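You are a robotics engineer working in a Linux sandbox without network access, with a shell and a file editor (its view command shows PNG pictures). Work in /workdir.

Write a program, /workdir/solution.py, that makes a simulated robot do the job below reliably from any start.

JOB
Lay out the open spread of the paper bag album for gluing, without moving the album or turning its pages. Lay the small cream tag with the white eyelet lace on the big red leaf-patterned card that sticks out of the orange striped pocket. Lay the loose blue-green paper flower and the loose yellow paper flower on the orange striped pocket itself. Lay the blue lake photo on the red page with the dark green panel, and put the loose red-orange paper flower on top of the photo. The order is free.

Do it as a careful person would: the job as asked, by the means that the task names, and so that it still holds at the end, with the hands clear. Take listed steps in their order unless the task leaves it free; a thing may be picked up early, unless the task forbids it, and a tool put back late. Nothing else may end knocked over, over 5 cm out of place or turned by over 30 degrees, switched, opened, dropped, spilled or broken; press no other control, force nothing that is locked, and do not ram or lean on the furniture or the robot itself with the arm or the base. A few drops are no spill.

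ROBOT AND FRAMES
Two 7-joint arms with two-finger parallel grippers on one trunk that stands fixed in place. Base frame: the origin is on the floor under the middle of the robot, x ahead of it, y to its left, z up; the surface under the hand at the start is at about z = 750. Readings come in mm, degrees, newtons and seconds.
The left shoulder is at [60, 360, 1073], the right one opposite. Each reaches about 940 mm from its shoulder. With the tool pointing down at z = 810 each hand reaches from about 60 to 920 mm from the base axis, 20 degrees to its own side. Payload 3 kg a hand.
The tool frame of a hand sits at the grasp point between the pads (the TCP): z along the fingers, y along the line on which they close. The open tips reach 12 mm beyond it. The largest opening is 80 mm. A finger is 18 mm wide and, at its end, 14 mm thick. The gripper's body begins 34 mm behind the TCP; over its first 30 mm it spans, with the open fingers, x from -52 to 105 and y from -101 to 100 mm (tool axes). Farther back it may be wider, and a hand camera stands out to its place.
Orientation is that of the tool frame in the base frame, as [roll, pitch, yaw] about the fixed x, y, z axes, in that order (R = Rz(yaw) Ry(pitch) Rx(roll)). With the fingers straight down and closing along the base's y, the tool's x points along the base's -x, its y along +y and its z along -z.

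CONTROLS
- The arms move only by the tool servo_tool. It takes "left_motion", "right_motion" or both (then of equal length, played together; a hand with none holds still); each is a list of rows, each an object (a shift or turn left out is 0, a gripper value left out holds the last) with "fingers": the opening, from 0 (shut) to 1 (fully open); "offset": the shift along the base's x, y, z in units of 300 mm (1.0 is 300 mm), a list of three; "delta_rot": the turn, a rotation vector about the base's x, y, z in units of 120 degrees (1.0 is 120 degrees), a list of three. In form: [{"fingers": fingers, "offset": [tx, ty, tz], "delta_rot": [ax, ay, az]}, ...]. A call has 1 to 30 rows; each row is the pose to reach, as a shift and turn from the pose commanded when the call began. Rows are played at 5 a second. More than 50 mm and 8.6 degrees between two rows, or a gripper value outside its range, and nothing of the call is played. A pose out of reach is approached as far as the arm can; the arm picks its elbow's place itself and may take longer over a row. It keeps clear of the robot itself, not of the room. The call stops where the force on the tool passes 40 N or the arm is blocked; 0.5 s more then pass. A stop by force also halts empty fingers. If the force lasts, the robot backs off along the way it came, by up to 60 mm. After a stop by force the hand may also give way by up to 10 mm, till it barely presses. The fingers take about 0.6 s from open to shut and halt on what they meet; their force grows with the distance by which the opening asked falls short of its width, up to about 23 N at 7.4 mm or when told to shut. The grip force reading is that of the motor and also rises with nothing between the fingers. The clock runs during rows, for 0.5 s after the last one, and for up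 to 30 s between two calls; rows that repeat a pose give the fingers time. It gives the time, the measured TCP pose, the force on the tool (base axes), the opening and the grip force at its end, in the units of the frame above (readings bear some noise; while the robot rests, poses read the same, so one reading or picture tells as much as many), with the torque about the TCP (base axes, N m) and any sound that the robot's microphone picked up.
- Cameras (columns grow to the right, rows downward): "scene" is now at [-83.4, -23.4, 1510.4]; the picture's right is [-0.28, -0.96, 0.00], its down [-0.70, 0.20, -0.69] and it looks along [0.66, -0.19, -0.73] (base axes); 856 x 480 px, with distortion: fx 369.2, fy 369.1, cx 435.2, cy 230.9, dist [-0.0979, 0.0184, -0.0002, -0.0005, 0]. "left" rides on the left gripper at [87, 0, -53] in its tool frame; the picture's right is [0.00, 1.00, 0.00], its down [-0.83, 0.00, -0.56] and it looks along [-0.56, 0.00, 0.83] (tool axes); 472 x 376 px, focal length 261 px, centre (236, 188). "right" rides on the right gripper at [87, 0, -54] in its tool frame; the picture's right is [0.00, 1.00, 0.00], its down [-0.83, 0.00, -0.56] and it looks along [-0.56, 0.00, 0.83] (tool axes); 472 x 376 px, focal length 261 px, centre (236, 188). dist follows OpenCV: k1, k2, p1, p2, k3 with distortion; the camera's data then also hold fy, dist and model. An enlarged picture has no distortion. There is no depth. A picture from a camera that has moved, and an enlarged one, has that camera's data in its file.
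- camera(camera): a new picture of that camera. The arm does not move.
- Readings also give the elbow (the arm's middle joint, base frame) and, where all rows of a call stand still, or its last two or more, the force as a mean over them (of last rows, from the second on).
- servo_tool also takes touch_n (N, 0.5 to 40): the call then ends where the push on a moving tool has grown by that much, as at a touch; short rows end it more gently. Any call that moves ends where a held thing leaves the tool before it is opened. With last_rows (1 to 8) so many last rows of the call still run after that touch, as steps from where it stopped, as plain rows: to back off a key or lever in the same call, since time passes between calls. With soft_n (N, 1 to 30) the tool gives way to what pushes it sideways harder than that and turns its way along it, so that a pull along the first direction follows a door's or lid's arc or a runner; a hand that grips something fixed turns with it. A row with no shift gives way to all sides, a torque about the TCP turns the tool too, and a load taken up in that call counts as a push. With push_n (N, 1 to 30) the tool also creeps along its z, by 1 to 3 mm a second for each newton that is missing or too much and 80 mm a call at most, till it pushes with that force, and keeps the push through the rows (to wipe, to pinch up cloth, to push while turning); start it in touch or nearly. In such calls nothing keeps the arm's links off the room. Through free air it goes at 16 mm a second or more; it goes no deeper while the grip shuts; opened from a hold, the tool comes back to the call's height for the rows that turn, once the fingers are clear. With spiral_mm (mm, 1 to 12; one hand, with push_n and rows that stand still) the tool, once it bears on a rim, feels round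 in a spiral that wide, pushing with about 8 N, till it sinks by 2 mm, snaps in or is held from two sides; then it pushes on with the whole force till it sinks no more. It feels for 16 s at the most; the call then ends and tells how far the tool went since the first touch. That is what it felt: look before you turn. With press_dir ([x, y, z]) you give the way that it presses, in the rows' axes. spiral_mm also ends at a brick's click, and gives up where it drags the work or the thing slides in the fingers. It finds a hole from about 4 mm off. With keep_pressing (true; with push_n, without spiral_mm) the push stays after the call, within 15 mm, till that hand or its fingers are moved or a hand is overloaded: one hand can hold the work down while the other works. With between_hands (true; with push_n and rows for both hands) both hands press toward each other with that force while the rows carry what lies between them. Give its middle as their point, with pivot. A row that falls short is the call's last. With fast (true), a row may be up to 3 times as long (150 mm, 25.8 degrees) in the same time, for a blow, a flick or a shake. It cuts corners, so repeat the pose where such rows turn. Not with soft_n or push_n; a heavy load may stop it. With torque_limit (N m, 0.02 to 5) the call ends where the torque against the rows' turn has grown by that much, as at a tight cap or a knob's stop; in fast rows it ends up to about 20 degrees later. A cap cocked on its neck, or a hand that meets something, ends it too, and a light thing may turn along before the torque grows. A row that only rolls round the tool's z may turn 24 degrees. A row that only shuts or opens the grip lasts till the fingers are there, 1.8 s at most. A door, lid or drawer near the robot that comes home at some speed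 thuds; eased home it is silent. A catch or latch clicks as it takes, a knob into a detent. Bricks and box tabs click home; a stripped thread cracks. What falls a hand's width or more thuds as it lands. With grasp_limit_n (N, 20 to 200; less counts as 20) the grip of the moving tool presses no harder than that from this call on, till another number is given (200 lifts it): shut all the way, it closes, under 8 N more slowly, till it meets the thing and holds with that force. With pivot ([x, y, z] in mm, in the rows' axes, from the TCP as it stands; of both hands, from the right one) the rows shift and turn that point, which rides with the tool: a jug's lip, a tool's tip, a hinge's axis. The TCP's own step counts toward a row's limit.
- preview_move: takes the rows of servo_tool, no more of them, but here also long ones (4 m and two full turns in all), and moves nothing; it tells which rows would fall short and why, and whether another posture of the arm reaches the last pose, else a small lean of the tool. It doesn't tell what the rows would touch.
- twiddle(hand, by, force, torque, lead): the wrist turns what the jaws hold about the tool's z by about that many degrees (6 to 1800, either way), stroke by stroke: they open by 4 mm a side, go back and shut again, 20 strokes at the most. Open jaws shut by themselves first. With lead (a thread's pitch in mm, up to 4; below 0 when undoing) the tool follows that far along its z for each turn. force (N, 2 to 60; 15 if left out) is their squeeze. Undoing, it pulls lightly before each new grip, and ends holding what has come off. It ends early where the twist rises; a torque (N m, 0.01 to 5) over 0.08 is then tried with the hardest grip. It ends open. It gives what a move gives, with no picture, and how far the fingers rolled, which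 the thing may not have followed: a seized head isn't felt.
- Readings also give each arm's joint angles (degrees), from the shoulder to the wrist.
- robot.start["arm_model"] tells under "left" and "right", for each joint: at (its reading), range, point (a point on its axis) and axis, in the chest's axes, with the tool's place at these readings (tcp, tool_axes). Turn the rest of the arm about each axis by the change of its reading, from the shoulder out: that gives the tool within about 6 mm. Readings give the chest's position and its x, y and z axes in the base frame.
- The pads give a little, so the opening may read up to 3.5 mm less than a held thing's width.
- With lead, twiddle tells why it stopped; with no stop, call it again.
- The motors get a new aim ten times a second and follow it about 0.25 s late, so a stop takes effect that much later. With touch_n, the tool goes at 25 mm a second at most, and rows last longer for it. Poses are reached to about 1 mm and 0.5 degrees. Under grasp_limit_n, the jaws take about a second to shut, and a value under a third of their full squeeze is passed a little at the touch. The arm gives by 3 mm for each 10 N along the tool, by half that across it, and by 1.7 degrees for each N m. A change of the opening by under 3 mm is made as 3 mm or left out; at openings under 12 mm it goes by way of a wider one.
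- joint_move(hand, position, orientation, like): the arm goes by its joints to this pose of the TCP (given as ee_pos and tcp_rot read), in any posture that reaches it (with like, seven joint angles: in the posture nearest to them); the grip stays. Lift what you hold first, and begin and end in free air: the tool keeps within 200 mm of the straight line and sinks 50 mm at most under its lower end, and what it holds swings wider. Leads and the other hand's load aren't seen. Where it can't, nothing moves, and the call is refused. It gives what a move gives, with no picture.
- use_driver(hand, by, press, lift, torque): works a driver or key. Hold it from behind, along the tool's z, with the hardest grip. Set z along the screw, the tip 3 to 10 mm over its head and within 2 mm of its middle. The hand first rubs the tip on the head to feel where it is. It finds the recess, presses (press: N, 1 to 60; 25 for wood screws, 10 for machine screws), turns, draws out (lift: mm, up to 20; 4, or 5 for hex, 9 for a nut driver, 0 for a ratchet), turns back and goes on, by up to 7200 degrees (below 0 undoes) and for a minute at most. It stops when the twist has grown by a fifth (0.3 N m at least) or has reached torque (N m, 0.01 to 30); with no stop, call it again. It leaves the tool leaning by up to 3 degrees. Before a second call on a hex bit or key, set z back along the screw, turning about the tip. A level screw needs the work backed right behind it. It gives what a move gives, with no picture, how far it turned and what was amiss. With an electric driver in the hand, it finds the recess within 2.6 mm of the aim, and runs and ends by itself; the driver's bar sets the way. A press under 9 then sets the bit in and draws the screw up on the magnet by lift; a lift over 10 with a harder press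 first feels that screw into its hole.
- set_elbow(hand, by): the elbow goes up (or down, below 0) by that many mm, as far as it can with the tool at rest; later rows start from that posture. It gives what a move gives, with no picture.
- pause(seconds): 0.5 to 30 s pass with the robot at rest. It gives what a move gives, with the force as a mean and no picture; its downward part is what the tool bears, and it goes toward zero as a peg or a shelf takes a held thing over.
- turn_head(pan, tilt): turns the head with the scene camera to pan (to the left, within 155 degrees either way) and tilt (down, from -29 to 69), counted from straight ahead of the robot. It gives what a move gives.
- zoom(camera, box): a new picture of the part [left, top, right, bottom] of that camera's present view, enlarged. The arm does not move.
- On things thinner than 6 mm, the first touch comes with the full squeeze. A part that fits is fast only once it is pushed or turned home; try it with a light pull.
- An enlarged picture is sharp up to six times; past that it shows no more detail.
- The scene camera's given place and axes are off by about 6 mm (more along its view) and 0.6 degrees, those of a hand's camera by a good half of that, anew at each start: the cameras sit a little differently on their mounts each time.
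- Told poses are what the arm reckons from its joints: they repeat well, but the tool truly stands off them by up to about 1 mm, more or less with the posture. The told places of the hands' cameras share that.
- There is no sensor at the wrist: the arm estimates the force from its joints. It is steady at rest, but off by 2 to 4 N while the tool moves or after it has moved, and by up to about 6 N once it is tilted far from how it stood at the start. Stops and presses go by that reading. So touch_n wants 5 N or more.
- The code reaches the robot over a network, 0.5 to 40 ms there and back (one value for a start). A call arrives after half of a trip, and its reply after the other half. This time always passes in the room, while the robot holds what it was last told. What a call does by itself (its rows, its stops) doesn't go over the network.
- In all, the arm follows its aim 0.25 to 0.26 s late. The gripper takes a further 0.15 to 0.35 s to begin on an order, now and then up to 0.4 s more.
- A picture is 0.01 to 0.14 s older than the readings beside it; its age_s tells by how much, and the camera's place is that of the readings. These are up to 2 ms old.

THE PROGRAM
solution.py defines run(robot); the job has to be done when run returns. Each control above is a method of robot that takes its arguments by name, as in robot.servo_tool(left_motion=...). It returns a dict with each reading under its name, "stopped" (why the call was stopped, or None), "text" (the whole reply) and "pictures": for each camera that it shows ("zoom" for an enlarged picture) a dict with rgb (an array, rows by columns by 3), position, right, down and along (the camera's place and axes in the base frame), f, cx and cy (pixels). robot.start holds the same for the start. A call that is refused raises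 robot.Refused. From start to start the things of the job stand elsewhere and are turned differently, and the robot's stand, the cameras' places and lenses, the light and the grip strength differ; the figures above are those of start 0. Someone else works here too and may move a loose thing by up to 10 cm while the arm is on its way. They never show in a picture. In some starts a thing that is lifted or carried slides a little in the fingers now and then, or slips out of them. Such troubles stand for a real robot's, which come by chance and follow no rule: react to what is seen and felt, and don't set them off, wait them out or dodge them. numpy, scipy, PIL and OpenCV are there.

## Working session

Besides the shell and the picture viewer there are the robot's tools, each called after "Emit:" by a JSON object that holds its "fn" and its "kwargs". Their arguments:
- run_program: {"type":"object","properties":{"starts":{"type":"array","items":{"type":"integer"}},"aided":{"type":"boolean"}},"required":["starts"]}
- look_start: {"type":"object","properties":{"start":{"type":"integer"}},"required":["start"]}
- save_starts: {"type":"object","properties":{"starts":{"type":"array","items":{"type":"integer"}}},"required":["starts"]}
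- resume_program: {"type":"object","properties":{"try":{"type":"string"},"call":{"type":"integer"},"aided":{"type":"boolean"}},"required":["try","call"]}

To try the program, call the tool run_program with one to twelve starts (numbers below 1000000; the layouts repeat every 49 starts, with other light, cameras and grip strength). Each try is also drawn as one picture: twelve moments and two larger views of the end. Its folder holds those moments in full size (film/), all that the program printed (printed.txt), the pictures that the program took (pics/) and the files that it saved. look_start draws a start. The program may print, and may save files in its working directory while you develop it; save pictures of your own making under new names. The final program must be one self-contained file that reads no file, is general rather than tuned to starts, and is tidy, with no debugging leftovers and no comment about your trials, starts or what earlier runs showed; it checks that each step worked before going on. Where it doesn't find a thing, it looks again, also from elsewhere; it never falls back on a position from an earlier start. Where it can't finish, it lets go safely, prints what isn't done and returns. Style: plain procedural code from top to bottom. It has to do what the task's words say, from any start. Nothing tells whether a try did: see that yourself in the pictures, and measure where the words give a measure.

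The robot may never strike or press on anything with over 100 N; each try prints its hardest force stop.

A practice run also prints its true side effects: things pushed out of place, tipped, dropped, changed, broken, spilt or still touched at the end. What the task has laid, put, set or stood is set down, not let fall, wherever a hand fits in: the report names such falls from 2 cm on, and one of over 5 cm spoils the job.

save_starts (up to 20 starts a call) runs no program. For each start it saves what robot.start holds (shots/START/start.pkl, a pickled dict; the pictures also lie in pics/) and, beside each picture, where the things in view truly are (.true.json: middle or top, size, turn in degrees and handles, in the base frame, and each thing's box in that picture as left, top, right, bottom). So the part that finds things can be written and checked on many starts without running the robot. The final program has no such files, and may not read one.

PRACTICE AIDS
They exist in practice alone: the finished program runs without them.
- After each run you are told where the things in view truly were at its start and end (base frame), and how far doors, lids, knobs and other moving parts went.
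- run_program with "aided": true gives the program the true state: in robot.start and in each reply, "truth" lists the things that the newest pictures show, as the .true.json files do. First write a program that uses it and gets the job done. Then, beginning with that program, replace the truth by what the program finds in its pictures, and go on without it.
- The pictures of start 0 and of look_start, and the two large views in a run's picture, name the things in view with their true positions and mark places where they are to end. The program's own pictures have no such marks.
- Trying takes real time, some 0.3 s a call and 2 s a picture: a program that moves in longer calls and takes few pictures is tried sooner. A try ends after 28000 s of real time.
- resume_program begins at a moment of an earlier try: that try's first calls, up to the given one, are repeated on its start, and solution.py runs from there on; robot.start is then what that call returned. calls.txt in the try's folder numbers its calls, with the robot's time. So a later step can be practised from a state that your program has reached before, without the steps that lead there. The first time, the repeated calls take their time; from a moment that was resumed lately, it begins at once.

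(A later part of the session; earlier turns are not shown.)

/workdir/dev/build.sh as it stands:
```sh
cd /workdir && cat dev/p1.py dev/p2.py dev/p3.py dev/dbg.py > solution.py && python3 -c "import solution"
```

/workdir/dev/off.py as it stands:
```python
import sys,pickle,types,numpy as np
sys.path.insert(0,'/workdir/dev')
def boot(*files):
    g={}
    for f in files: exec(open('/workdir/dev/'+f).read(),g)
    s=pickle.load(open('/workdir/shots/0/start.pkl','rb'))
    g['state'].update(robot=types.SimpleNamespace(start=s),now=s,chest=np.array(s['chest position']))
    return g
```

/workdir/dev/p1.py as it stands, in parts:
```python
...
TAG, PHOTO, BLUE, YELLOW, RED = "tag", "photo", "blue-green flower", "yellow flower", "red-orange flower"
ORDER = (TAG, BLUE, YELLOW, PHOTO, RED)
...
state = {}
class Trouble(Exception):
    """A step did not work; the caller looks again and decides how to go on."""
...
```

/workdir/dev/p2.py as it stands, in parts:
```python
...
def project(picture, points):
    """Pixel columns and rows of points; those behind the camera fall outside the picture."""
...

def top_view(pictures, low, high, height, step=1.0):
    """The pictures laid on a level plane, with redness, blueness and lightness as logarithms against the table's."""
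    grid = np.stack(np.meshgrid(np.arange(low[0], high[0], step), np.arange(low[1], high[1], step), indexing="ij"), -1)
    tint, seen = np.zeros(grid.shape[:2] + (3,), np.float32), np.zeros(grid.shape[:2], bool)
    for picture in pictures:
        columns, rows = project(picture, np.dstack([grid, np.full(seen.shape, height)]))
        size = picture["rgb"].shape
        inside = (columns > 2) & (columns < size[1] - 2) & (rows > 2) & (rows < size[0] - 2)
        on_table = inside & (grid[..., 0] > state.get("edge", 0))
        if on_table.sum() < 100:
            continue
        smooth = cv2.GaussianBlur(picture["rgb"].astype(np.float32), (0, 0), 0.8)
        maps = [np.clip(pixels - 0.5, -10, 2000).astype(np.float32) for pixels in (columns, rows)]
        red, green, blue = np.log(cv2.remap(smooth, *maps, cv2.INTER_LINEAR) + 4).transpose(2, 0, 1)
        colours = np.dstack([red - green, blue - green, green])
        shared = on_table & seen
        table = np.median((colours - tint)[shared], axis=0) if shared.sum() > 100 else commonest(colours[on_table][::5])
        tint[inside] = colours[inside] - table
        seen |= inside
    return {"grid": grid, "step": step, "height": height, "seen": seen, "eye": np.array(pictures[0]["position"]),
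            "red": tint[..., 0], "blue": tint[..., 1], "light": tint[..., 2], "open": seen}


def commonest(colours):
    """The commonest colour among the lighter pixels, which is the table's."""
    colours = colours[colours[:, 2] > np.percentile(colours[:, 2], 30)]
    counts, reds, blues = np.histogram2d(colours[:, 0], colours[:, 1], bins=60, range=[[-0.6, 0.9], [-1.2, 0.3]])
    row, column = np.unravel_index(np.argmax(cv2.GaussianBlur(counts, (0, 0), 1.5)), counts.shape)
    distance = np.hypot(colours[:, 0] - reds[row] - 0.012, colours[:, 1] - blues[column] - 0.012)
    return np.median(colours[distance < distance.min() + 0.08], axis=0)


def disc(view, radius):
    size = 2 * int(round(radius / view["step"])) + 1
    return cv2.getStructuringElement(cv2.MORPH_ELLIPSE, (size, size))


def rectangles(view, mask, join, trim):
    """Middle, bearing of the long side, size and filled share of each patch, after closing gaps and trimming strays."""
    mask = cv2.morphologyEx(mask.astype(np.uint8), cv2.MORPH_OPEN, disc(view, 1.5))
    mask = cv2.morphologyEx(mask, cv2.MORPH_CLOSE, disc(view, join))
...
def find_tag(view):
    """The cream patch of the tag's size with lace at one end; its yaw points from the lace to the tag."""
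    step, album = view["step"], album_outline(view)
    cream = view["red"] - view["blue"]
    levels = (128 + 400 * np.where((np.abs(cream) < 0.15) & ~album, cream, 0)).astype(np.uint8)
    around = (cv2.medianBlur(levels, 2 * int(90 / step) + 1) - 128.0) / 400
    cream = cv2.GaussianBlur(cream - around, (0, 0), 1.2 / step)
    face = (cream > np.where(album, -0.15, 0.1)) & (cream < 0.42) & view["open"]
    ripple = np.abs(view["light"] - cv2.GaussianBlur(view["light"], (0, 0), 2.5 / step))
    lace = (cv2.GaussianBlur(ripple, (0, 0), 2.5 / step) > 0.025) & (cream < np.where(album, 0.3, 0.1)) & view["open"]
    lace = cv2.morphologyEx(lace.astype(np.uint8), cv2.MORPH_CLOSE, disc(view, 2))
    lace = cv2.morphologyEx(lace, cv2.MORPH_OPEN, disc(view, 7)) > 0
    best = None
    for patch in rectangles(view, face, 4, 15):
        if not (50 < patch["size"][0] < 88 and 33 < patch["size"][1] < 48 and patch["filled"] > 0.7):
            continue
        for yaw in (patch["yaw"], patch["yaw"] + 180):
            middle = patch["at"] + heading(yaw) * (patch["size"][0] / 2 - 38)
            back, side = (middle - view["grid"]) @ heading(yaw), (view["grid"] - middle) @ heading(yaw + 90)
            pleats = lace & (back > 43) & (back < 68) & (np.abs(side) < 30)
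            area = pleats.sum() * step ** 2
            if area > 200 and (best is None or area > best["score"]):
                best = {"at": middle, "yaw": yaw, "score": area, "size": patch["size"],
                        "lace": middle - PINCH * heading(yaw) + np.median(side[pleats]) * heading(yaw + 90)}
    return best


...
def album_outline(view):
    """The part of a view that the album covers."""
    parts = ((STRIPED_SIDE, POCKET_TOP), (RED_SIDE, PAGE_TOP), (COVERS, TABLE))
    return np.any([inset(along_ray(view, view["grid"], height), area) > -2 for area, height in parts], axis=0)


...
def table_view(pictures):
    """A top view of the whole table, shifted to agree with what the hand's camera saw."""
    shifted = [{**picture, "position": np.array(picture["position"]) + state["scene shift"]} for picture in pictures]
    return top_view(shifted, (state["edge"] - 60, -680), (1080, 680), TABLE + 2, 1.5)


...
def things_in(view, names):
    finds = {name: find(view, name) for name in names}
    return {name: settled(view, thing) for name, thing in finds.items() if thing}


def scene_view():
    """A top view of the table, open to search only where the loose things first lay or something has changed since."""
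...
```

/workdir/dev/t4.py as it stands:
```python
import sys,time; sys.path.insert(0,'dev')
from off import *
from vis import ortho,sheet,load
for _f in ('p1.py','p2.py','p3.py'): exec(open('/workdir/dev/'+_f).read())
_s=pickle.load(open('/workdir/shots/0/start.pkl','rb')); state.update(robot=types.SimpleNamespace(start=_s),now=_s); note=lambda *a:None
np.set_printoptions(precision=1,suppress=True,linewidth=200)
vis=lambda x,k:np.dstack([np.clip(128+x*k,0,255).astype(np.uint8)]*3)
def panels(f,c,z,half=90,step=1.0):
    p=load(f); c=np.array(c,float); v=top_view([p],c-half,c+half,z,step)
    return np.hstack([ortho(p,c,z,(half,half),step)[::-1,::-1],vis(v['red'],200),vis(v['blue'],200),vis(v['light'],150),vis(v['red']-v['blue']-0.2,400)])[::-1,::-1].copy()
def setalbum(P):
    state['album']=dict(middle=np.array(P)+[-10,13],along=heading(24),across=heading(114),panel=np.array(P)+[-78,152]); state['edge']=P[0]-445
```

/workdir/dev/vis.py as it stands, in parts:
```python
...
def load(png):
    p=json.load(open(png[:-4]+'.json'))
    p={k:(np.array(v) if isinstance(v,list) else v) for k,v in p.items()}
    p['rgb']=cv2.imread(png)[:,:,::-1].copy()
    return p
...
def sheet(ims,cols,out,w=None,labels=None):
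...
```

View /workdir/tmp/s.png

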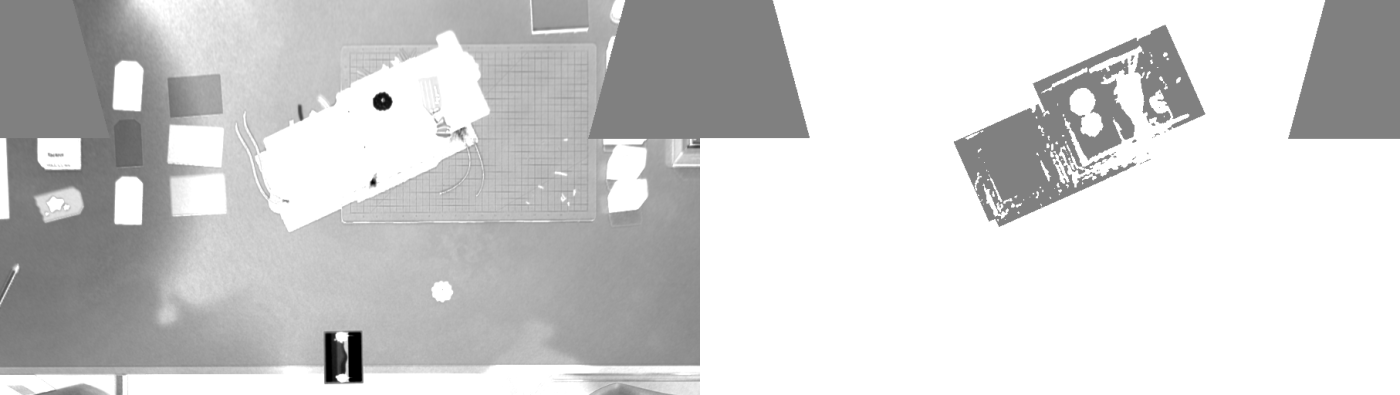

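```bash
cd /workdir && python3 - <<'E'
s=open('dev/p2.py').read()
a=s.index('def top_view'); b=s.index('def disc(')
s=s[:a]+'''def top_view(pictures, low, high, height, step=1.0):
    """The pictures laid on a level plane, with redness, blueness and lightness as logarithms against the table's."""
    grid = np.stack(np.meshgrid(np.arange(low[0], high[0], step), np.arange(low[1], high[1], step), indexing="ij"), -1)
    tint, seen = np.zeros(grid.shape[:2] + (3,), np.float32), np.zeros(grid.shape[:2], bool)
    for picture in pictures:
        columns, rows = project(picture, np.dstack([grid, np.full(seen.shape, height)]))
        size = picture["rgb"].shape
        inside = (columns > 2) & (columns < size[1] - 2) & (rows > 2) & (rows < size[0] - 2)
        smooth = cv2.GaussianBlur(picture["rgb"].astype(np.float32), (0, 0), 0.8)
        maps = [np.clip(pixels - 0.5, -10, 2000).astype(np.float32) for pixels in (columns, rows)]
        red, green, blue = np.log(cv2.remap(smooth, *maps, cv2.INTER_LINEAR) + 4).transpose(2, 0, 1)
        colours = np.dstack([red - green, blue - green, green])
        if (inside & seen).any():
            colours -= np.median((colours - tint)[inside & seen], axis=0)
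        tint[inside] = colours[inside]
        seen |= inside
    tint -= table_colour(tint, seen & (grid[..., 0] > state.get("edge", 0)), step)
    tint[~seen] = 0
    return {"grid": grid, "step": step, "height": height, "seen": seen, "eye": np.array(pictures[0]["position"]),
            "red": tint[..., 0], "blue": tint[..., 1], "light": tint[..., 2], "open": seen}


def table_colour(tint, valid, step):
    """The bare table's colour at each place: the commonest colour, followed through the changes of the light."""
    stride = int(round(4 / step))
    coarse, valid = tint[::stride, ::stride], valid[::stride, ::stride]
    if valid.sum() < 20:
        raise Trouble("the camera does not see the table")
    colours = coarse[valid & (coarse[..., 2] >= np.percentile(coarse[valid][:, 2], 30))]
    counts, reds, blues = np.histogram2d(colours[:, 0], colours[:, 1], bins=60, range=[[-0.6, 0.9], [-1.2, 0.3]])
    row, column = np.unravel_index(np.argmax(cv2.GaussianBlur(counts, (0, 0), 1.5)), counts.shape)
    distance = np.hypot(colours[:, 0] - reds[row] - 0.012, colours[:, 1] - blues[column] - 0.012)
    table = np.median(colours[distance < distance.min() + 0.08], axis=0) + np.zeros_like(coarse)
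    for tolerance, spread in ((0.17, 80), (0.11, 50), (0.08, 40)):
        offset = coarse - table
        plain = valid & (np.hypot(offset[..., 0], offset[..., 1]) < tolerance) & (np.abs(offset[..., 2]) < 0.8)
        weight = plain.astype(np.float32)[..., None]
        sums = cv2.GaussianBlur(np.dstack([offset * weight, weight]), (0, 0), spread / (stride * step))
        table += sums[..., :3] / (sums[..., 3:] + 0.01)
    return cv2.resize(table, tint.shape[1::-1], interpolation=cv2.INTER_LINEAR)


'''+s[b:]
s=s.replace('''    cream = view["red"] - view["blue"]
    levels = (128 + 400 * np.where((np.abs(cream) < 0.15) & ~album, cream, 0)).astype(np.uint8)
    around = (cv2.medianBlur(levels, 2 * int(90 / step) + 1) - 128.0) / 400
    cream = cv2.GaussianBlur(cream - around, (0, 0), 1.2 / step)
    face = (cream > np.where(album, -0.15, 0.1)) & (cream < 0.42) & view["open"]
''','''    cream = cv2.GaussianBlur(view["red"] - view["blue"] + 0.15 * view["light"], (0, 0), 1.2 / step)
    face = (cream > np.where(album, -0.1, 0.11)) & (cream < 0.44) & view["open"]
''')
s=s.replace("(cream < np.where(album, 0.3, 0.1))","(cream < np.where(album, 0.3, 0.12))")
open('dev/p2.py','w').write(s)
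E
python3 - <<'E'
exec(open('/workdir/dev/t4.py').read())
R='runs/012_start0/pics/'; setalbum((818,-88))
state['scene shift']=np.zeros(3); L=lambda *a:[load(R+'%03d_zoom.png'%i) for i in a]
state['first pictures']=L(6,7,8); v=table_view(L(6,7,8)); v['open']=v['seen']&~album_outline(v); state['first finds']=things_in(v,ORDER)
for i in (13,35,72,116,155,267):
    scene_pictures=lambda:L(i,i+1,i+2); t0=time.time()
    w=scene_view(); t=things_in(w,ORDER); print(len(t),t.get(TAG),time.time()-t0)
sheet([np.hstack([vis(w['open']*1.,200),vis(w['red']-w['blue']+.15*w['light'],400)])[::-1,::-1]],1,'tmp/s.png',1400)
E
python3 dev/t1.py | cut -c1-170
```

```text
5 {'at': array([ 611. , -428.8]), 'yaw': 0.0, 'score': np.float64(875.25), 'size': array([61.5, 40.5]), 'lace': array([ 557., -431.]), 'on': 750.0} 0.5815730094909668
5 {'at': array([ 778.8, -166.7]), 'yaw': 113.6293773651123, 'score': np.float64(1273.5), 'size': array([61. , 37.6]), 'lace': array([ 796.7, -217.8]), 'on': 750.0} 0.5604405403137207
5 {'at': array([ 779.6, -164.5]), 'yaw': 104.03624439239502, 'score': np.float64(1487.25), 'size': array([63.3, 37.1]), 'lace': array([ 793.1, -216.8]), 'on': 750.0} 0.5453581809997559
5 {'at': array([ 778.9, -166.7]), 'yaw': 113.62937927246094, 'score': np.float64(1329.75), 'size': array([61. , 37.8]), 'lace': array([ 798.2, -217.1]), 'on': 750.0} 0.5338740348815918
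5 {'at': array([ 779.5, -164.2]), 'yaw': 104.03624439239502, 'score': np.float64(1491.75), 'size': array([63.3, 37.1]), 'lace': array([ 792.3, -216.6]), 'on': 750.0} 0.5338253974914551
5 {'at': array([ 778.1, -164.9]), 'yaw': 113.96249008178711, 'score': np.float64(1442.25), 'size': array([63.4, 37.8]), 'lace': array([ 800.6, -214. ]), 'on': 750.0} 0.5417203903198242
1: rY[-3.4 -0.2]0.92 tag[-0.1  1.6] 1 938 [63.6 41.9] alb[-9.2 12.7] 23.2 [-80.  154.4] lB[1.8 0.5]1.00 lR[1.  0.3]0.95
    photo[3.  0.6] 0.4 [94.9 69.4] 0.87 alb[-8.7 14.9] 24.0 [-77.8 151.1] edge 5.5
      scene t[ 2.3 -8.1]895.50 b[ 6.  -1.5]0.99 y[ 3.9 -6.6]0.87 p[ 4.9 -1.4]0.00 r[ 5.  -2.7]0.97 alb[-2.7  8.2] 23.7 0.3s
2: rY[0.6 3.4]0.88 rR[0. 2.]0.97 tag[1.1 3. ] 1 920 [63.7 41.2] alb[-8.5 14.7] 23.8 [-76.  154.2] lB[-0.7  3.9]0.99R[42.9 41.4]0.64
    photo[0.9 3. ] 0.4 [99.6 73. ] 0.87 alb[-9.6 16.3] 23.7 [-80.  157.2] edge 49.5
      scene t[ 0.6 14.9]855.00 b[ 3.2 16. ]1.00 y[ 0.5 17.5]0.81 p[ 1.2 14.5]0.00 r[ 2.  16.3]0.93 alb[-13.3  27.9] 23.7 0.3s
3: tag[ 1.6 -0.5] -1 927 [63.5 41.4] alb[-8.8 12.9] 23.9 [-78.3 153. ] lB[-1.   0.6]0.99 lY[-2.2  0.2]0.90 lR[-1.2  1.2]0.98
    photo[-0.1  0.3] 0.1 [99.1 72.9] 0.87 alb[-11.7  12.9] 23.7 [-80.7 153.2] edge 0.5
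      scene NO tag b[17.   6.2]0.99 y[12.4  3.9]0.89 p[16.2  7.2]0.00 r[13.  5.]0.98 alb[ 0.9 14.2] 23.6 0.3s
5: rR[-0.3  0.1]0.96 tag[-0.7  0.6] 0 946 [72.  42.5] alb[-9.3 11. ] 23.3 [-76.7 154.4] lB[-0.8 -2.2]1.00 lY[-0.9 -0.3]0.86
    photo[-0.5 -2.1] 0.7 [96.6 70.9] 0.88 alb[-14.8  11.6] 24.0 [-79.8 148.9] edge 61.5
      scene t[-2.3 -0.5]913.50 b[-4.5 -3.5]0.99 y[-3.9 -1.4]0.86 NO photo r[-3.8 -0.5]0.94 alb[-19.7  12.4] 24.1 0.3s
8: rB[-0.5 -3.8]0.99 rR[-1.1 -3.3]0.97 tag[-0.8 -2.2] 0 927 [62.9 40.6] alb[-11.9  10.3] 23.7 [-80.9 149. ] lY[-0.  -0.4]0.82
    photo[ 1.  -0.2] -0.1 [94.1 69.2] 0.87 alb[-16.4  12.6] 23.3 [-79.  148.8] edge 3.5
      scene t[322.3  68.6]1275.75 b[5.8 7.2]0.64 y[1.3 7.2]0.92 p[-0.3  7.2]0.00 r[203.7 152.2]0.69 alb[-11.2  22.1] 24.0 0.3s
12: rY[ 1.5 -1.5]0.85 tag[2.8 1.8] 0 961 [61.6 40.4] alb[-6.1 11.2] 23.4 [-75.4 148.6] lB[ 1.5 -4.5]0.98 lR[ 1.7 -4.1]0.98
    photo[ 5.3 -2.8] -0.2 [100.3  73.7] 0.87 alb[-2.6  8.6] 23.6 [-73.2 150.3] edge 4.5
      scene t[4.7 3.9]922.50 b[6.2 4.2]0.99 y[4.8 2.8]0.89 p[4.1 3.6]0.00 r[6.  4.5]0.97 alb[-4.4 16.9] 23.8 0.3s
13: rY[-1.9  0.9]0.89 rR[-2.  0.]0.97 tag[-0.8  0.7] 0 958 [61.8 40.7] alb[-9.8 12.9] 23.7 [-79.5 151.8] lB[ 0.4 -1. ]0.99
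    photo[ 0.8 -1.2] -0.1 [98.2 72.2] 0.87 alb[-7.1 11.7] 23.7 [-76.9 151.9] edge 3.5
      scene t[333.2 151.4]1226.25 b[0.5 2. ]0.99 y[1.2 3.4]0.86 p[-0.7  1.6]0.00 r[1.2 3.2]0.96 alb[-11.4  15.3] 23.8 0.3s
14: rY[-0.3 -0.1]0.89 rR[0.4 0. ]0.95 tag[0.8 0.3] -1 900 [69.2 40.5] alb[-10.8  13.1] 24.0 [-78.  153.6] lB[2.2 0. ]0.99
    photo[ 4.  -0.5] 0.5 [97.5 71.8] 0.87 alb[-6.2 13. ] 24.0 [-76.  151.5] edge 5.5
      scene t[-6.5 -0.5]882.00 b[-2.  -2.5]0.98 y[-5.2 -1.2]0.86 p[-2.  -2.3]0.00 r[-4.  -1.6]0.96 alb[-20.4   9.1] 24.0 0.3s
18: rB[-3.5  1. ]1.00 rY[-3.5  2. ]0.89 tag[-0.4  4.3] -1 968 [61.8 39.8] alb[-10.5  15.7] 23.9 [-79.5 154.5] lR[-1.3 -2. ]0.93
    photo[-0. -3.] 0.4 [95.7 70.4] 0.88 alb[-16.9  10.5] 24.0 [-82.  146.5] edge 2.5
      scene t[ 10.4 -14.9]924.75 b[ 9.3 -4.7]0.99 y[10.8 -9.4]0.86 NO photo r[11.2 -2.8]0.96 alb[3.8 5.7] 24.3 0.3s
20: rY[-3.7  0.2]0.86 tag[-2.2 -1.2] 1 904 [68.5 40.5] alb[-13.6  13.3] 23.6 [-80.6 151.7] lB[1. 2.]0.99 lR[0.1 2.1]0.94
    photo[1.6 1.6] -0.0 [96.2 70.9] 0.88 alb[-12.8  15. ] 24.0 [-78.2 153.1] edge 3.5
      scene t[-2.9 -3.2]873.00 b[ 0.5 -2. ]0.99 y[-3.8 -1.3]0.88 p[ 4.2 -2.5]0.00 r[ 0.  -3.2]0.96 alb[-13.7   7.3] 23.5 0.3s
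```

View /workdir/tmp/s.png

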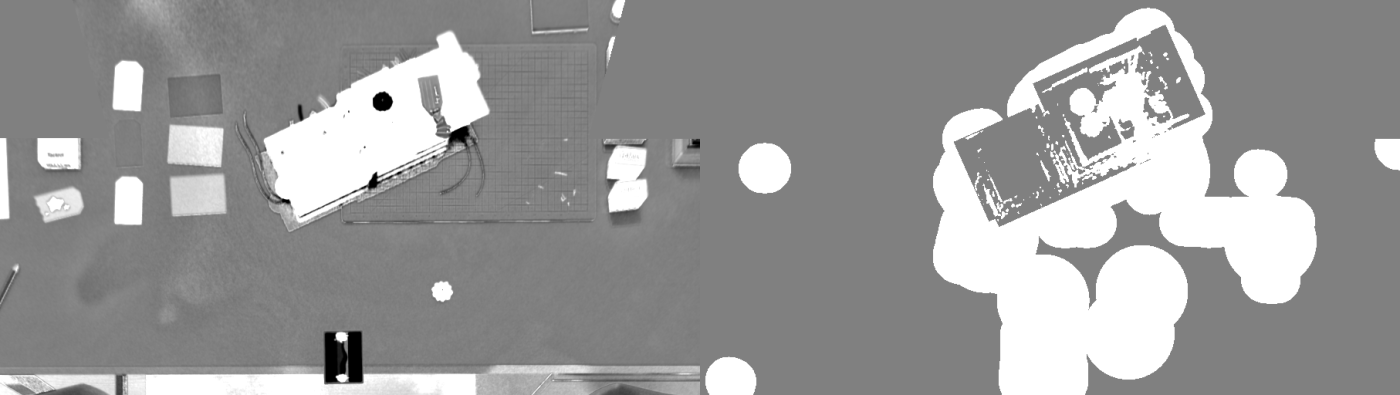

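```bash
cd /workdir && cat dev/p1.py
```

```text
"""Lay out the paper bag album: the tag on the card, two flowers on the pocket, the photo and a flower on the red page.

Lengths are in mm and angles in degrees, in the robot's base frame.
"""
import cv2
import numpy as np
from scipy.spatial.transform import Rotation

TABLE = 750.0
TIP = 12.0
UP = np.array([0.0, 0.0, 1.0])
SIDE = {"left": 1, "right": -1}

TAG, PHOTO, BLUE, YELLOW, RED = "tag", "photo", "blue-green flower", "yellow flower", "red-orange flower"
ORDER = (TAG, BLUE, YELLOW, PHOTO, RED)

# The album's surfaces: their heights, and their extents along and across the spine from the pocket's middle.
POCKET_TOP, CARD_TOP, PAGE_TOP = 788.0, 785.0, 768.5
POCKET = ((-78, 78), (-38, 38))
CARD = ((-72, 74), (-140, -42))
PAGE = ((-78, 78), (80, 220))
COVERS = ((-80, 85), (-95, 225))
STRIPED_SIDE = ((-80, 98), (-195, 70))
RED_SIDE = ((-80, 82), (70, 243))

# Where along the table's edge the left hand takes the photo, and how far inside the edge its middle stays.
SCOOP_Y, SCOOP_INSET = 20.0, 13.0

# How far from the tag's middle its lace is pinched.
PINCH = 54.0

state = {}


class Trouble(Exception):
    """A step did not work; the caller looks again and decides how to go on."""


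# ---------------------------------------------------------------- geometry

def heading(degrees):
    return np.array([np.cos(np.radians(degrees)), np.sin(np.radians(degrees))])


def bearing(vector):
    return float(np.degrees(np.arctan2(vector[1], vector[0])))


def wrap(angle, middle=0.0, period=360.0):
    return (angle - middle + period / 2) % period - period / 2 + middle


def apart(one, other):
    return float(np.linalg.norm(np.asarray(one)[:2] - np.asarray(other)[:2]))


def turn(axis, degrees):
    x, y, z = axis
    cross = np.array([[0, -z, y], [z, 0, -x], [-y, x, 0]])
    angle = np.radians(degrees)
    return np.eye(3) + np.sin(angle) * cross + (1 - np.cos(angle)) * cross @ cross


def pose(xy, z, yaw, lean=0.0, toward=None):
    """A tool pose: fingers down and camera facing along yaw, then tipped by lean so that they point along toward."""
    return np.array([xy[0], xy[1], z, yaw, *(lean * heading(yaw if toward is None else toward))], float)


def moved(aim, x=0.0, y=0.0, z=0.0):
    return aim + [x, y, z, 0, 0, 0]


def tipping(tilt):
    return Rotation.from_rotvec([tilt[1], -tilt[0], 0], degrees=True).as_matrix()


def axes_of(aim):
    return tipping(aim[4:]) @ turn(UP, aim[3]) @ np.diag([-1.0, 1.0, -1.0])


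def tip_depth(lean):
    """How far the lowest corner of a fingertip lies below the TCP."""
    return TIP * np.cos(np.radians(lean)) + 9 * abs(np.sin(np.radians(lean)))


def from_album(along, across):
    album = state["album"]
    return album["middle"] + along * album["along"] + across * album["across"]


def to_album(xy):
    album = state["album"]
    offset = np.asarray(xy)[..., :2] - album["middle"]
    return offset @ album["along"], offset @ album["across"]


def inset(xy, area):
    """How far a point lies inside an area of the album; below 0 it is outside."""
    along, across = to_album(xy)
    return np.min([along - area[0][0], area[0][1] - along, across - area[1][0], area[1][1] - across], axis=0)


# ---------------------------------------------------------------- the arms

def other_hand(hand):
    return "left" if hand == "right" else "right"


def shoulder(hand):
    start = state["robot"].start
    return np.array(start["arm_model"][hand]["point"][0]) + start["chest position"]


def azimuth(hand, xy):
    return bearing(np.asarray(xy)[:2] - shoulder(hand)[:2])


def unwound(hand, aim):
    """The same pose, with its yaw counted the way that the wrist can turn."""
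    return np.r_[aim[:3], wrap(aim[3], azimuth(hand, aim) - SIDE[hand] * 45), aim[4:]]


def forward(hand, joints):
    """Tool position and axes, and each joint's point and axis, at these joint readings."""
    start = state["robot"].start
    model = start["arm_model"][hand]
    rotation, shift, points, axes = np.eye(3), np.array(start["chest position"]), [], []
    for angle, zero, point, axis in zip(joints, model["at"], model["point"], model["axis"]):
        points.append(rotation @ point + shift)
        axes.append(rotation @ axis / np.linalg.norm(axis))
        step = turn(axes[-1], angle - zero)
        rotation, shift = step @ rotation, step @ (shift - points[-1]) + points[-1]
    return rotation @ model["tcp"] + shift, rotation @ np.transpose(model["tool_axes"]), np.array(points), np.array(axes)


def posture(hand, aim):
    """Joint angles for a pose, with the elbow up and well inside the joints' ranges, or None."""
    low, high = np.transpose(state["robot"].start["arm_model"][hand]["range"])
    low, high = low + 6, high - 6
    low[3] = 40
    facing = azimuth(hand, aim)
    roll = SIDE[hand] * (facing - unwound(hand, aim)[3])
    joints = np.clip([-SIDE[hand] * facing, 30, 0, 110, 0, 40, -roll], low, high)
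    wanted = axes_of(aim)
    for _ in range(40):
        tip, rotation, points, axes = forward(hand, joints)
        error = np.r_[aim[:3] - tip, 200 * Rotation.from_matrix(wanted @ rotation.T).as_rotvec()]
        if np.linalg.norm(error) < 1.0:
            return joints
        jacobian = np.vstack([np.cross(axes, tip - points).T, 200 * axes.T])
        weighted = jacobian * [1, 1, 0.1, 1, 1, 1, 1]
        step = np.degrees(weighted.T @ np.linalg.solve(jacobian @ weighted.T + 100 * np.eye(6), error))
        joints = np.clip(joints + step * min(1.0, 15 / np.abs(step).max()), low, high)
    return None


def reaches(hand, *aims):
    return all(apart(aim, shoulder(hand)) < 920 and posture(hand, aim) is not None for aim in aims)


def hand_pose(hand):
    rotation = Rotation.from_euler("xyz", state["now"][hand + "_tcp_rot"], degrees=True).as_matrix()
    tilt = np.degrees(np.arccos(np.clip(-rotation[2, 2], -1, 1))) * heading(bearing(rotation[:, 2]))
    yaw = bearing(-(tipping(tilt).T @ rotation)[:, 0])
    return unwound(hand, np.r_[state["now"][hand + "_ee_pos"], yaw, tilt])


def opening(hand):
    return state["now"][hand + "_gripper_width"]


def servo(hand, aims, widths=None, **options):
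    """Play poses, each with its opening if there are any, as rows; gives the reason for a stop, or None."""
    for first in range(0, len(aims), 30):
        origin, rows = hand_pose(hand), []
        for index, aim in enumerate(aims[first:first + 30], first):
            spin = Rotation.from_matrix(axes_of(aim) @ axes_of(origin).T).as_rotvec(degrees=True)
            rows.append({"offset": ((aim - origin)[:3] / 300).tolist(), "delta_rot": (spin / 120).tolist()})
            if widths is not None:
                rows[-1]["fingers"] = float(widths[index] / 80)
        state["now"] = state["robot"].servo_tool(**{hand + "_motion": rows}, **options)
        trace(hand)
        if state["now"]["stopped"]:
            return state["now"]["stopped"]
    return None


def track(hand, way, step, swing):
    """Poses from where the hand is through those of way, at most step and swing apart."""
    aims, origin = [], hand_pose(hand)
    for aim in way:
        change = unwound(hand, aim) - origin
        angle = abs(change[3]) + np.linalg.norm(change[4:])
        count = int(np.ceil(max(np.linalg.norm(change[:3]) / step, angle / swing, 1)))
        aims += [origin + change * (index + 1) / count for index in range(count)]
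        origin = origin + change
    return aims


def move(hand, *way, step=25.0, swing=7.0, width=None, **options):
    """Move through way and make sure that the hand got there."""
    aims = track(hand, way, step, swing)
    stopped = servo(hand, aims, None if width is None else [width] * len(aims), **options)
    if stopped:
        raise Trouble(stopped)
    if np.linalg.norm((hand_pose(hand) - way[-1])[:3]) > 8:
        raise Trouble("the %s hand fell short of its aim" % hand)


def set_fingers(hand, width, **options):
    state["now"] = state["robot"].servo_tool(**{hand + "_motion": [{"fingers": width / 80}]}, **options)
    trace(hand)


def feel_down(hand, aim, slack=4.0):
    """Sink slowly till the hand or its load touches down near the height of aim; gives the pose reached."""
    for _ in range(3):
        stopped = servo(hand, track(hand, [moved(aim, z=-slack - 2)], 2.0, 2.0), touch_n=5)
        if not stopped or hand_pose(hand)[2] < aim[2] + slack:
            return hand_pose(hand)
    raise Trouble("something lies under the %s hand" % hand)


def rise(hand, height):
    """Lift the hand straight up, drawing a stretched arm in and a folded one out as it goes."""
    now = hand_pose(hand)
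    if now[2] < height - 5:
        distance = apart(now, shoulder(hand))
        ease = heading(azimuth(hand, now)) * np.clip(np.clip(distance, 350, 780) - distance, -40, 40)
        first = moved(now, z=min(25, height - now[2]))
        servo(hand, track(hand, [first, moved(now, *ease, height - now[2])], 25.0, 7.0))


def fly(hand, aim):
    """Take the empty hand through free air to a pose, in a known posture of the arm."""
    joints = posture(hand, aim)
    if joints is None:
        raise Trouble("the %s hand cannot reach %s" % (hand, np.round(aim[:3])))
    rise(hand, 880)
    orientation = Rotation.from_matrix(axes_of(aim)).as_euler("xyz", degrees=True)
    try:
        state["now"] = state["robot"].joint_move(
            hand=hand, position=aim[:3].tolist(), orientation=orientation.tolist(), like=joints.tolist())
        trace(hand)
    except state["robot"].Refused:
        move(hand, aim)


def park(hand):
    """Hold the hand high at its own side, out of the cameras' and the other hand's way."""
    aim = pose((400, SIDE[hand] * 540), 1020, SIDE[hand] * 25)
    if np.linalg.norm((hand_pose(hand) - aim)[:3]) > 10:
        fly(hand, aim)
```

```bash
cd /workdir && cat dev/p2.py
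```

```text
# ---------------------------------------------------------------- seeing

def project(picture, points):
    """Pixel columns and rows of points; those behind the camera fall outside the picture."""
    offset = points - np.array(picture["position"])
    depth = np.maximum(offset @ picture["along"], 1e-3)
    x, y = offset @ picture["right"] / depth, offset @ picture["down"] / depth
    k1, k2 = picture.get("dist", (0, 0))[:2]
    square = np.minimum(x * x + y * y, 3)
    scale = 1 + k1 * square + k2 * square ** 2
    return picture["f"] * x * scale + picture["cx"], picture.get("fy", picture["f"]) * y * scale + picture["cy"]


def top_view(pictures, low, high, height, step=1.0):
    """The pictures laid on a level plane, with redness, blueness and lightness as logarithms against the table's."""
    grid = np.stack(np.meshgrid(np.arange(low[0], high[0], step), np.arange(low[1], high[1], step), indexing="ij"), -1)
    tint, seen = np.zeros(grid.shape[:2] + (3,), np.float32), np.zeros(grid.shape[:2], bool)
    for picture in pictures:
        columns, rows = project(picture, np.dstack([grid, np.full(seen.shape, height)]))
        size = picture["rgb"].shape
        inside = (columns > 2) & (columns < size[1] - 2) & (rows > 2) & (rows < size[0] - 2)
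        smooth = cv2.GaussianBlur(picture["rgb"].astype(np.float32), (0, 0), 0.8)
        maps = [np.clip(pixels - 0.5, -10, 2000).astype(np.float32) for pixels in (columns, rows)]
        red, green, blue = np.log(cv2.remap(smooth, *maps, cv2.INTER_LINEAR) + 4).transpose(2, 0, 1)
        colours = np.dstack([red - green, blue - green, green])
        if (inside & seen).any():
            colours -= np.median((colours - tint)[inside & seen], axis=0)
        tint[inside] = colours[inside]
        seen |= inside
    tint -= table_colour(tint, seen & (grid[..., 0] > state.get("edge", 0)), step)
    tint[~seen] = 0
    return {"grid": grid, "step": step, "height": height, "seen": seen, "eye": np.array(pictures[0]["position"]),
            "red": tint[..., 0], "blue": tint[..., 1], "light": tint[..., 2], "open": seen}


def table_colour(tint, valid, step):
    """The bare table's colour at each place: the commonest colour, followed through the changes of the light."""
    stride = int(round(4 / step))
    coarse, valid = tint[::stride, ::stride], valid[::stride, ::stride]
    if valid.sum() < 20:
        raise Trouble("the camera does not see the table")
    colours = coarse[valid & (coarse[..., 2] >= np.percentile(coarse[valid][:, 2], 30))]
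    counts, reds, blues = np.histogram2d(colours[:, 0], colours[:, 1], bins=60, range=[[-0.6, 0.9], [-1.2, 0.3]])
    row, column = np.unravel_index(np.argmax(cv2.GaussianBlur(counts, (0, 0), 1.5)), counts.shape)
    distance = np.hypot(colours[:, 0] - reds[row] - 0.012, colours[:, 1] - blues[column] - 0.012)
    table = np.median(colours[distance < distance.min() + 0.08], axis=0) + np.zeros_like(coarse)
    for tolerance, spread in ((0.17, 80), (0.11, 50), (0.08, 40)):
        offset = coarse - table
        plain = valid & (np.hypot(offset[..., 0], offset[..., 1]) < tolerance) & (np.abs(offset[..., 2]) < 0.8)
        weight = plain.astype(np.float32)[..., None]
        sums = cv2.GaussianBlur(np.dstack([offset * weight, weight]), (0, 0), spread / (stride * step))
        table += sums[..., :3] / (sums[..., 3:] + 0.01)
    return cv2.resize(table, tint.shape[1::-1], interpolation=cv2.INTER_LINEAR)


def disc(view, radius):
    size = 2 * int(round(radius / view["step"])) + 1
    return cv2.getStructuringElement(cv2.MORPH_ELLIPSE, (size, size))


def rectangles(view, mask, join, trim):
    """Middle, bearing of the long side, size and filled share of each patch, after closing gaps and trimming strays."""
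    mask = cv2.morphologyEx(mask.astype(np.uint8), cv2.MORPH_OPEN, disc(view, 1.5))
    mask = cv2.morphologyEx(mask, cv2.MORPH_CLOSE, disc(view, join))
    mask = cv2.morphologyEx(mask, cv2.MORPH_OPEN, disc(view, trim))
    count, labels, stats, _ = cv2.connectedComponentsWithStats(mask)
    found = []
    for label in range(1, count):
        area = stats[label, cv2.CC_STAT_AREA] * view["step"] ** 2
        if area > 600:
            middle, sides, angle = cv2.minAreaRect(view["grid"][labels == label].astype(np.float32))
            found.append({"at": np.array(middle), "yaw": wrap(angle + 90 * (sides[1] > sides[0]), 0, 180),
                          "size": np.array([max(sides), min(sides)]), "filled": area / (sides[0] * sides[1] + 1)})
    return found


def best_fit(found, size, slack):
    fitting = [one for one in found if np.all(np.abs(one["size"] - size) < slack) and one["filled"] > 0.6]
    return min(fitting, key=lambda one: np.abs(one["size"] - size).sum(), default=None)


def find_flower(view, name):
    """The place that looks most like a round patch of the flower's colour and size."""
    red, blue = view["red"], view["blue"]
    if name == BLUE:
        mask = (red < -0.18) & (np.abs(blue - 0.04) < 0.17)
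    elif name == YELLOW:
        mask = (red > 0.0) & (red < 0.29) & (blue < -0.9)
    else:
        mask = (red > 0.45) & (blue < -0.4) & (blue > -1.35)
    span = np.arange(-25, 25.1, view["step"])
    radius = np.hypot(*np.meshgrid(span - span.mean(), span - span.mean()))
    inner, ring = (radius < 17) & (radius > 4), (radius > 19.5) & (radius < 25)
    score = cv2.filter2D((mask & view["open"]).astype(np.float32), -1, inner / inner.sum() - ring / ring.sum())
    peak = np.unravel_index(np.argmax(score), score.shape)
    if score[peak] < 0.6:
        return None
    near = (np.linalg.norm(view["grid"] - view["grid"][peak], axis=2) < 8) & (score > score[peak] - 0.08)
    return {"at": view["grid"][near].mean(axis=0), "score": score[peak]}


def find_photo(view):
    """The rectangle around the blue of the lake and the sky."""
    blue = (view["blue"] - view["red"] > 0.2) & (view["red"] < -0.04) & ((view["light"] > -0.75) | (view["red"] < -0.25))
    return best_fit(rectangles(view, blue & view["open"], 9, 3), (96, 70), 13)


def find_tag(view):
    """The cream patch of the tag's size with lace at one end; its yaw points from the lace to the tag."""
    step, album = view["step"], album_outline(view)
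    cream = cv2.GaussianBlur(view["red"] - view["blue"] + 0.15 * view["light"], (0, 0), 1.2 / step)
    face = (cream > np.where(album, -0.1, 0.11)) & (cream < 0.44) & view["open"]
    ripple = np.abs(view["light"] - cv2.GaussianBlur(view["light"], (0, 0), 2.5 / step))
    lace = (cv2.GaussianBlur(ripple, (0, 0), 2.5 / step) > 0.025) & (cream < np.where(album, 0.3, 0.12)) & view["open"]
    lace = cv2.morphologyEx(lace.astype(np.uint8), cv2.MORPH_CLOSE, disc(view, 2))
    lace = cv2.morphologyEx(lace, cv2.MORPH_OPEN, disc(view, 7)) > 0
    best = None
    for patch in rectangles(view, face, 4, 15):
        if not (50 < patch["size"][0] < 88 and 33 < patch["size"][1] < 48 and patch["filled"] > 0.7):
            continue
        for yaw in (patch["yaw"], patch["yaw"] + 180):
            middle = patch["at"] + heading(yaw) * (patch["size"][0] / 2 - 38)
            back, side = (middle - view["grid"]) @ heading(yaw), (view["grid"] - middle) @ heading(yaw + 90)
            pleats = lace & (back > 43) & (back < 68) & (np.abs(side) < 30)
            area = pleats.sum() * step ** 2
            if area > 200 and (best is None or area > best["score"]):
                best = {"at": middle, "yaw": yaw, "score": area, "size": patch["size"],
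                        "lace": middle - PINCH * heading(yaw) + np.median(side[pleats]) * heading(yaw + 90)}
    return best


def find(view, name):
    if name == TAG:
        return find_tag(view)
    return find_photo(view) if name == PHOTO else find_flower(view, name)


def find_album(pictures, low, high):
    """The album's frame, from the orange pocket and the green panel beside it."""
    view = top_view(pictures, low, high, POCKET_TOP, 1.5)
    pocket = best_fit(rectangles(view, (np.abs(view["red"] - 0.38) < 0.13) & (view["blue"] < -1.05), 1.5, 6), (156, 76), 18)
    view = top_view(pictures, low, high, PAGE_TOP, 1.5)
    green = (view["red"] < 0.35) & (view["blue"] < -0.25) & (view["light"] < -0.7)
    panel = best_fit(rectangles(view, green, 3, 12), (110, 100), 18)
    if pocket is None or panel is None or abs(apart(pocket["at"], panel["at"]) - 154) > 20:
        return None
    across = heading(wrap(pocket["yaw"] + 90, bearing(panel["at"] - pocket["at"]), 180))
    return {"middle": pocket["at"], "across": across, "along": heading(bearing(across) - 90), "panel": panel["at"]}


def find_edge(view):
    """The x of the table's near edge: the first lasting change to darker or redder on the way toward the robot."""
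    rows = np.flatnonzero(view["seen"].mean(axis=1) > 0.2)
    gap, edges = int(round(3 / view["step"])), []
    for sign in (view["light"], -2 * view["red"]):
        profile = np.array([np.median(sign[row, view["seen"][row]]) for row in rows])
        for index in range(len(profile) - 1 - 3 * gap, 3 * gap, -1):
            if np.median(profile[index:index + 3 * gap]) - profile[index - 2 * gap:index].max() > 0.18:
                around = profile[index - 2 * gap:index + 2 * gap]
                edges.append(view["grid"][rows[index - 2 * gap + np.argmax(np.diff(around))], 0, 0] + view["step"] / 2)
                break
    return max(edges, default=None)


def along_ray(view, xy, height):
    """Where the camera's ray through a point of the view meets another height."""
    eye = view["eye"]
    return eye[:2] + (xy - eye[:2]) * (eye[2] - height) / (eye[2] - view["height"])


def album_outline(view):
    """The part of a view that the album covers."""
    parts = ((STRIPED_SIDE, POCKET_TOP), (RED_SIDE, PAGE_TOP), (COVERS, TABLE))
    return np.any([inset(along_ray(view, view["grid"], height), area) > -2 for area, height in parts], axis=0)


def settled(view, thing):
    """A find with the height of the surface that it lies on, and its place corrected for that height."""
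    for area, height in ((((-80, 80), (-38, 70)), POCKET_TOP), (STRIPED_SIDE, CARD_TOP), (RED_SIDE, PAGE_TOP), (None, TABLE)):
        place = along_ray(view, thing["at"], height + 2)
        if area is None or inset(place, area) > 0:
            lace = {"lace": thing["lace"] + place - thing["at"]} if "lace" in thing else {}
            return {**thing, **lace, "at": place, "on": height}


def scene_pictures():
    """Enlarged pictures of the table's left, right and far parts, with both hands out of the way."""
    robot = state["robot"]
    park("left")
    park("right")
    pictures = []
    for xs, ys in (((250, 760), (-40, 680)), ((250, 760), (-680, 40)), ((570, 1080), (-400, 400))):
        columns, rows = project(state["scene"], np.array([[x, y, TABLE] for x in xs for y in ys]))
        box = [int(columns.min()), int(rows.min()), int(columns.max()), int(rows.max())]
        pictures.append(dict(robot.zoom(camera="scene", box=box)["pictures"]["zoom"]))
    return pictures


def table_view(pictures):
    """A top view of the whole table, shifted to agree with what the hand's camera saw."""
    shifted = [{**picture, "position": np.array(picture["position"]) + state["scene shift"]} for picture in pictures]
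    return top_view(shifted, (state["edge"] - 60, -680), (1080, 680), TABLE + 2, 1.5)


def hand_picture(hand):
    return state["robot"].camera(camera=hand)["pictures"][hand]


def lookout(hand, xy, z, yaw):
    """A pose above a point from which the hand's camera sees it."""
    facing = azimuth(hand, xy)
    for spin in (yaw, facing):
        for lean, back in ((0, 0), (-12, 0), (-22, 0), (0, 50), (10, 80)):
            aim = pose(xy - back * heading(facing), z, spin, lean, facing)
            if reaches(hand, aim):
                return aim
    raise Trouble("the %s hand cannot look at %s" % (hand, np.round(xy)))


def learn_the_place():
    """Measure the album and the table's edge, and keep a view of the bare album."""
    robot = state["robot"]
    park("left")
    park("right")
    for tilt in (48, 42, 54):
        state["now"] = robot.turn_head(pan=0, tilt=tilt)
        state["scene"] = robot.camera(camera="scene")["pictures"]["scene"]
        pictures = scene_pictures()
        rough = find_album(pictures, (450, -550), (1080, 550))
        for hand in ("right", "left"):
            middle = rough["middle"] + 40 * rough["across"] if rough else np.array([800.0, SIDE[hand] * 60.0])
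            fly(hand, lookout(hand, middle - [180, 0], 1020, 0))
            album = find_album([hand_picture(hand)], middle - 300, middle + 300)
            if album:
                break
            park(hand)
        if album:
            shift = (album["middle"] + album["panel"] - rough["middle"] - rough["panel"]) / 2 if rough else np.zeros(2)
            edge = find_edge(top_view(pictures, (200, -250), (album["middle"][0] - 200, 250), TABLE, 1.5))
            if edge is not None:
                state.update({"album": album, "edge": edge + shift[0], "scene shift": np.r_[shift, 0]})
                view = table_view(pictures)
                view["open"] = view["seen"] & ~album_outline(view)
                state.update({"first pictures": pictures, "first finds": things_in(view, ORDER)})
                note("place", {k: state[k] for k in ("album", "edge", "scene shift")})
                return
    raise Trouble("the album or the table's edge was not found")


def things_in(view, names):
    finds = {name: find(view, name) for name in names}
    return {name: settled(view, thing) for name, thing in finds.items() if thing}


def scene_view():
    """A top view of the table, open to search only where the loose things first lay or something has changed since."""
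    view, first = table_view(scene_pictures()), table_view(state["first pictures"])
    colour = np.hypot(view["red"] - first["red"], 0.6 * (view["blue"] - first["blue"]))
    change = np.maximum(colour, 0.35 * np.abs(view["light"] - first["light"]))
    on_table = cv2.dilate((cv2.blur(change, (7, 7)) > 0.06).astype(np.uint8), disc(view, 45)) > 0
    for name in ORDER:
        thing = state["first finds"].get(name)
        on_table |= np.linalg.norm(view["grid"] - thing["at"], axis=2) < 90 if thing else True
    view["open"] = np.where(album_outline(view), cv2.blur(change, (3, 3)) > 0.09, on_table) & view["open"]
    return view


def survey():
    """Find the loose things, on the table or on the album; look with the hands for those that are missing."""
    things = things_in(scene_view(), ORDER)
    for hand, ahead, y in (("right", 60, -330), ("right", 230, -110), ("left", 230, 130), ("left", 60, 350)):
        missing = [name for name in ORDER if name not in things]
        if missing:
            spot = np.array([state["edge"] + ahead, y])
            park(other_hand(hand))
            fly(hand, lookout(hand, spot, 1000, 0))
            view = top_view([hand_picture(hand)], spot - [90, 300], spot + [350, 300], TABLE + 2, 1.5)
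            view["open"] = view["seen"] & ~album_outline(view)
            things.update(things_in(view, missing))
    note("survey", things)
    return things


def look_closely(hand, name, thing):
    """Find a thing again in the hand's camera, near where it was last seen."""
    picture = hand_picture(hand)
    height = thing["on"] + (1.0 if name in (TAG, PHOTO) else 3.5)
    view = top_view([picture], thing["at"] - 190, thing["at"] + 190, height)
    if thing["on"] == TABLE:
        view["open"] = view["seen"] & ~album_outline(view)
    else:
        view["open"] = view["seen"] & (np.linalg.norm(view["grid"] - thing["at"], axis=2) < (100 if name in (TAG, PHOTO) else 32))
    found = find(view, name)
    note("look", {name: found})
    if found is None and thing["on"] == TABLE:
        raise Trouble("the %s is no longer where it was" % name)
    return {**thing, **(found or {})}, picture
```

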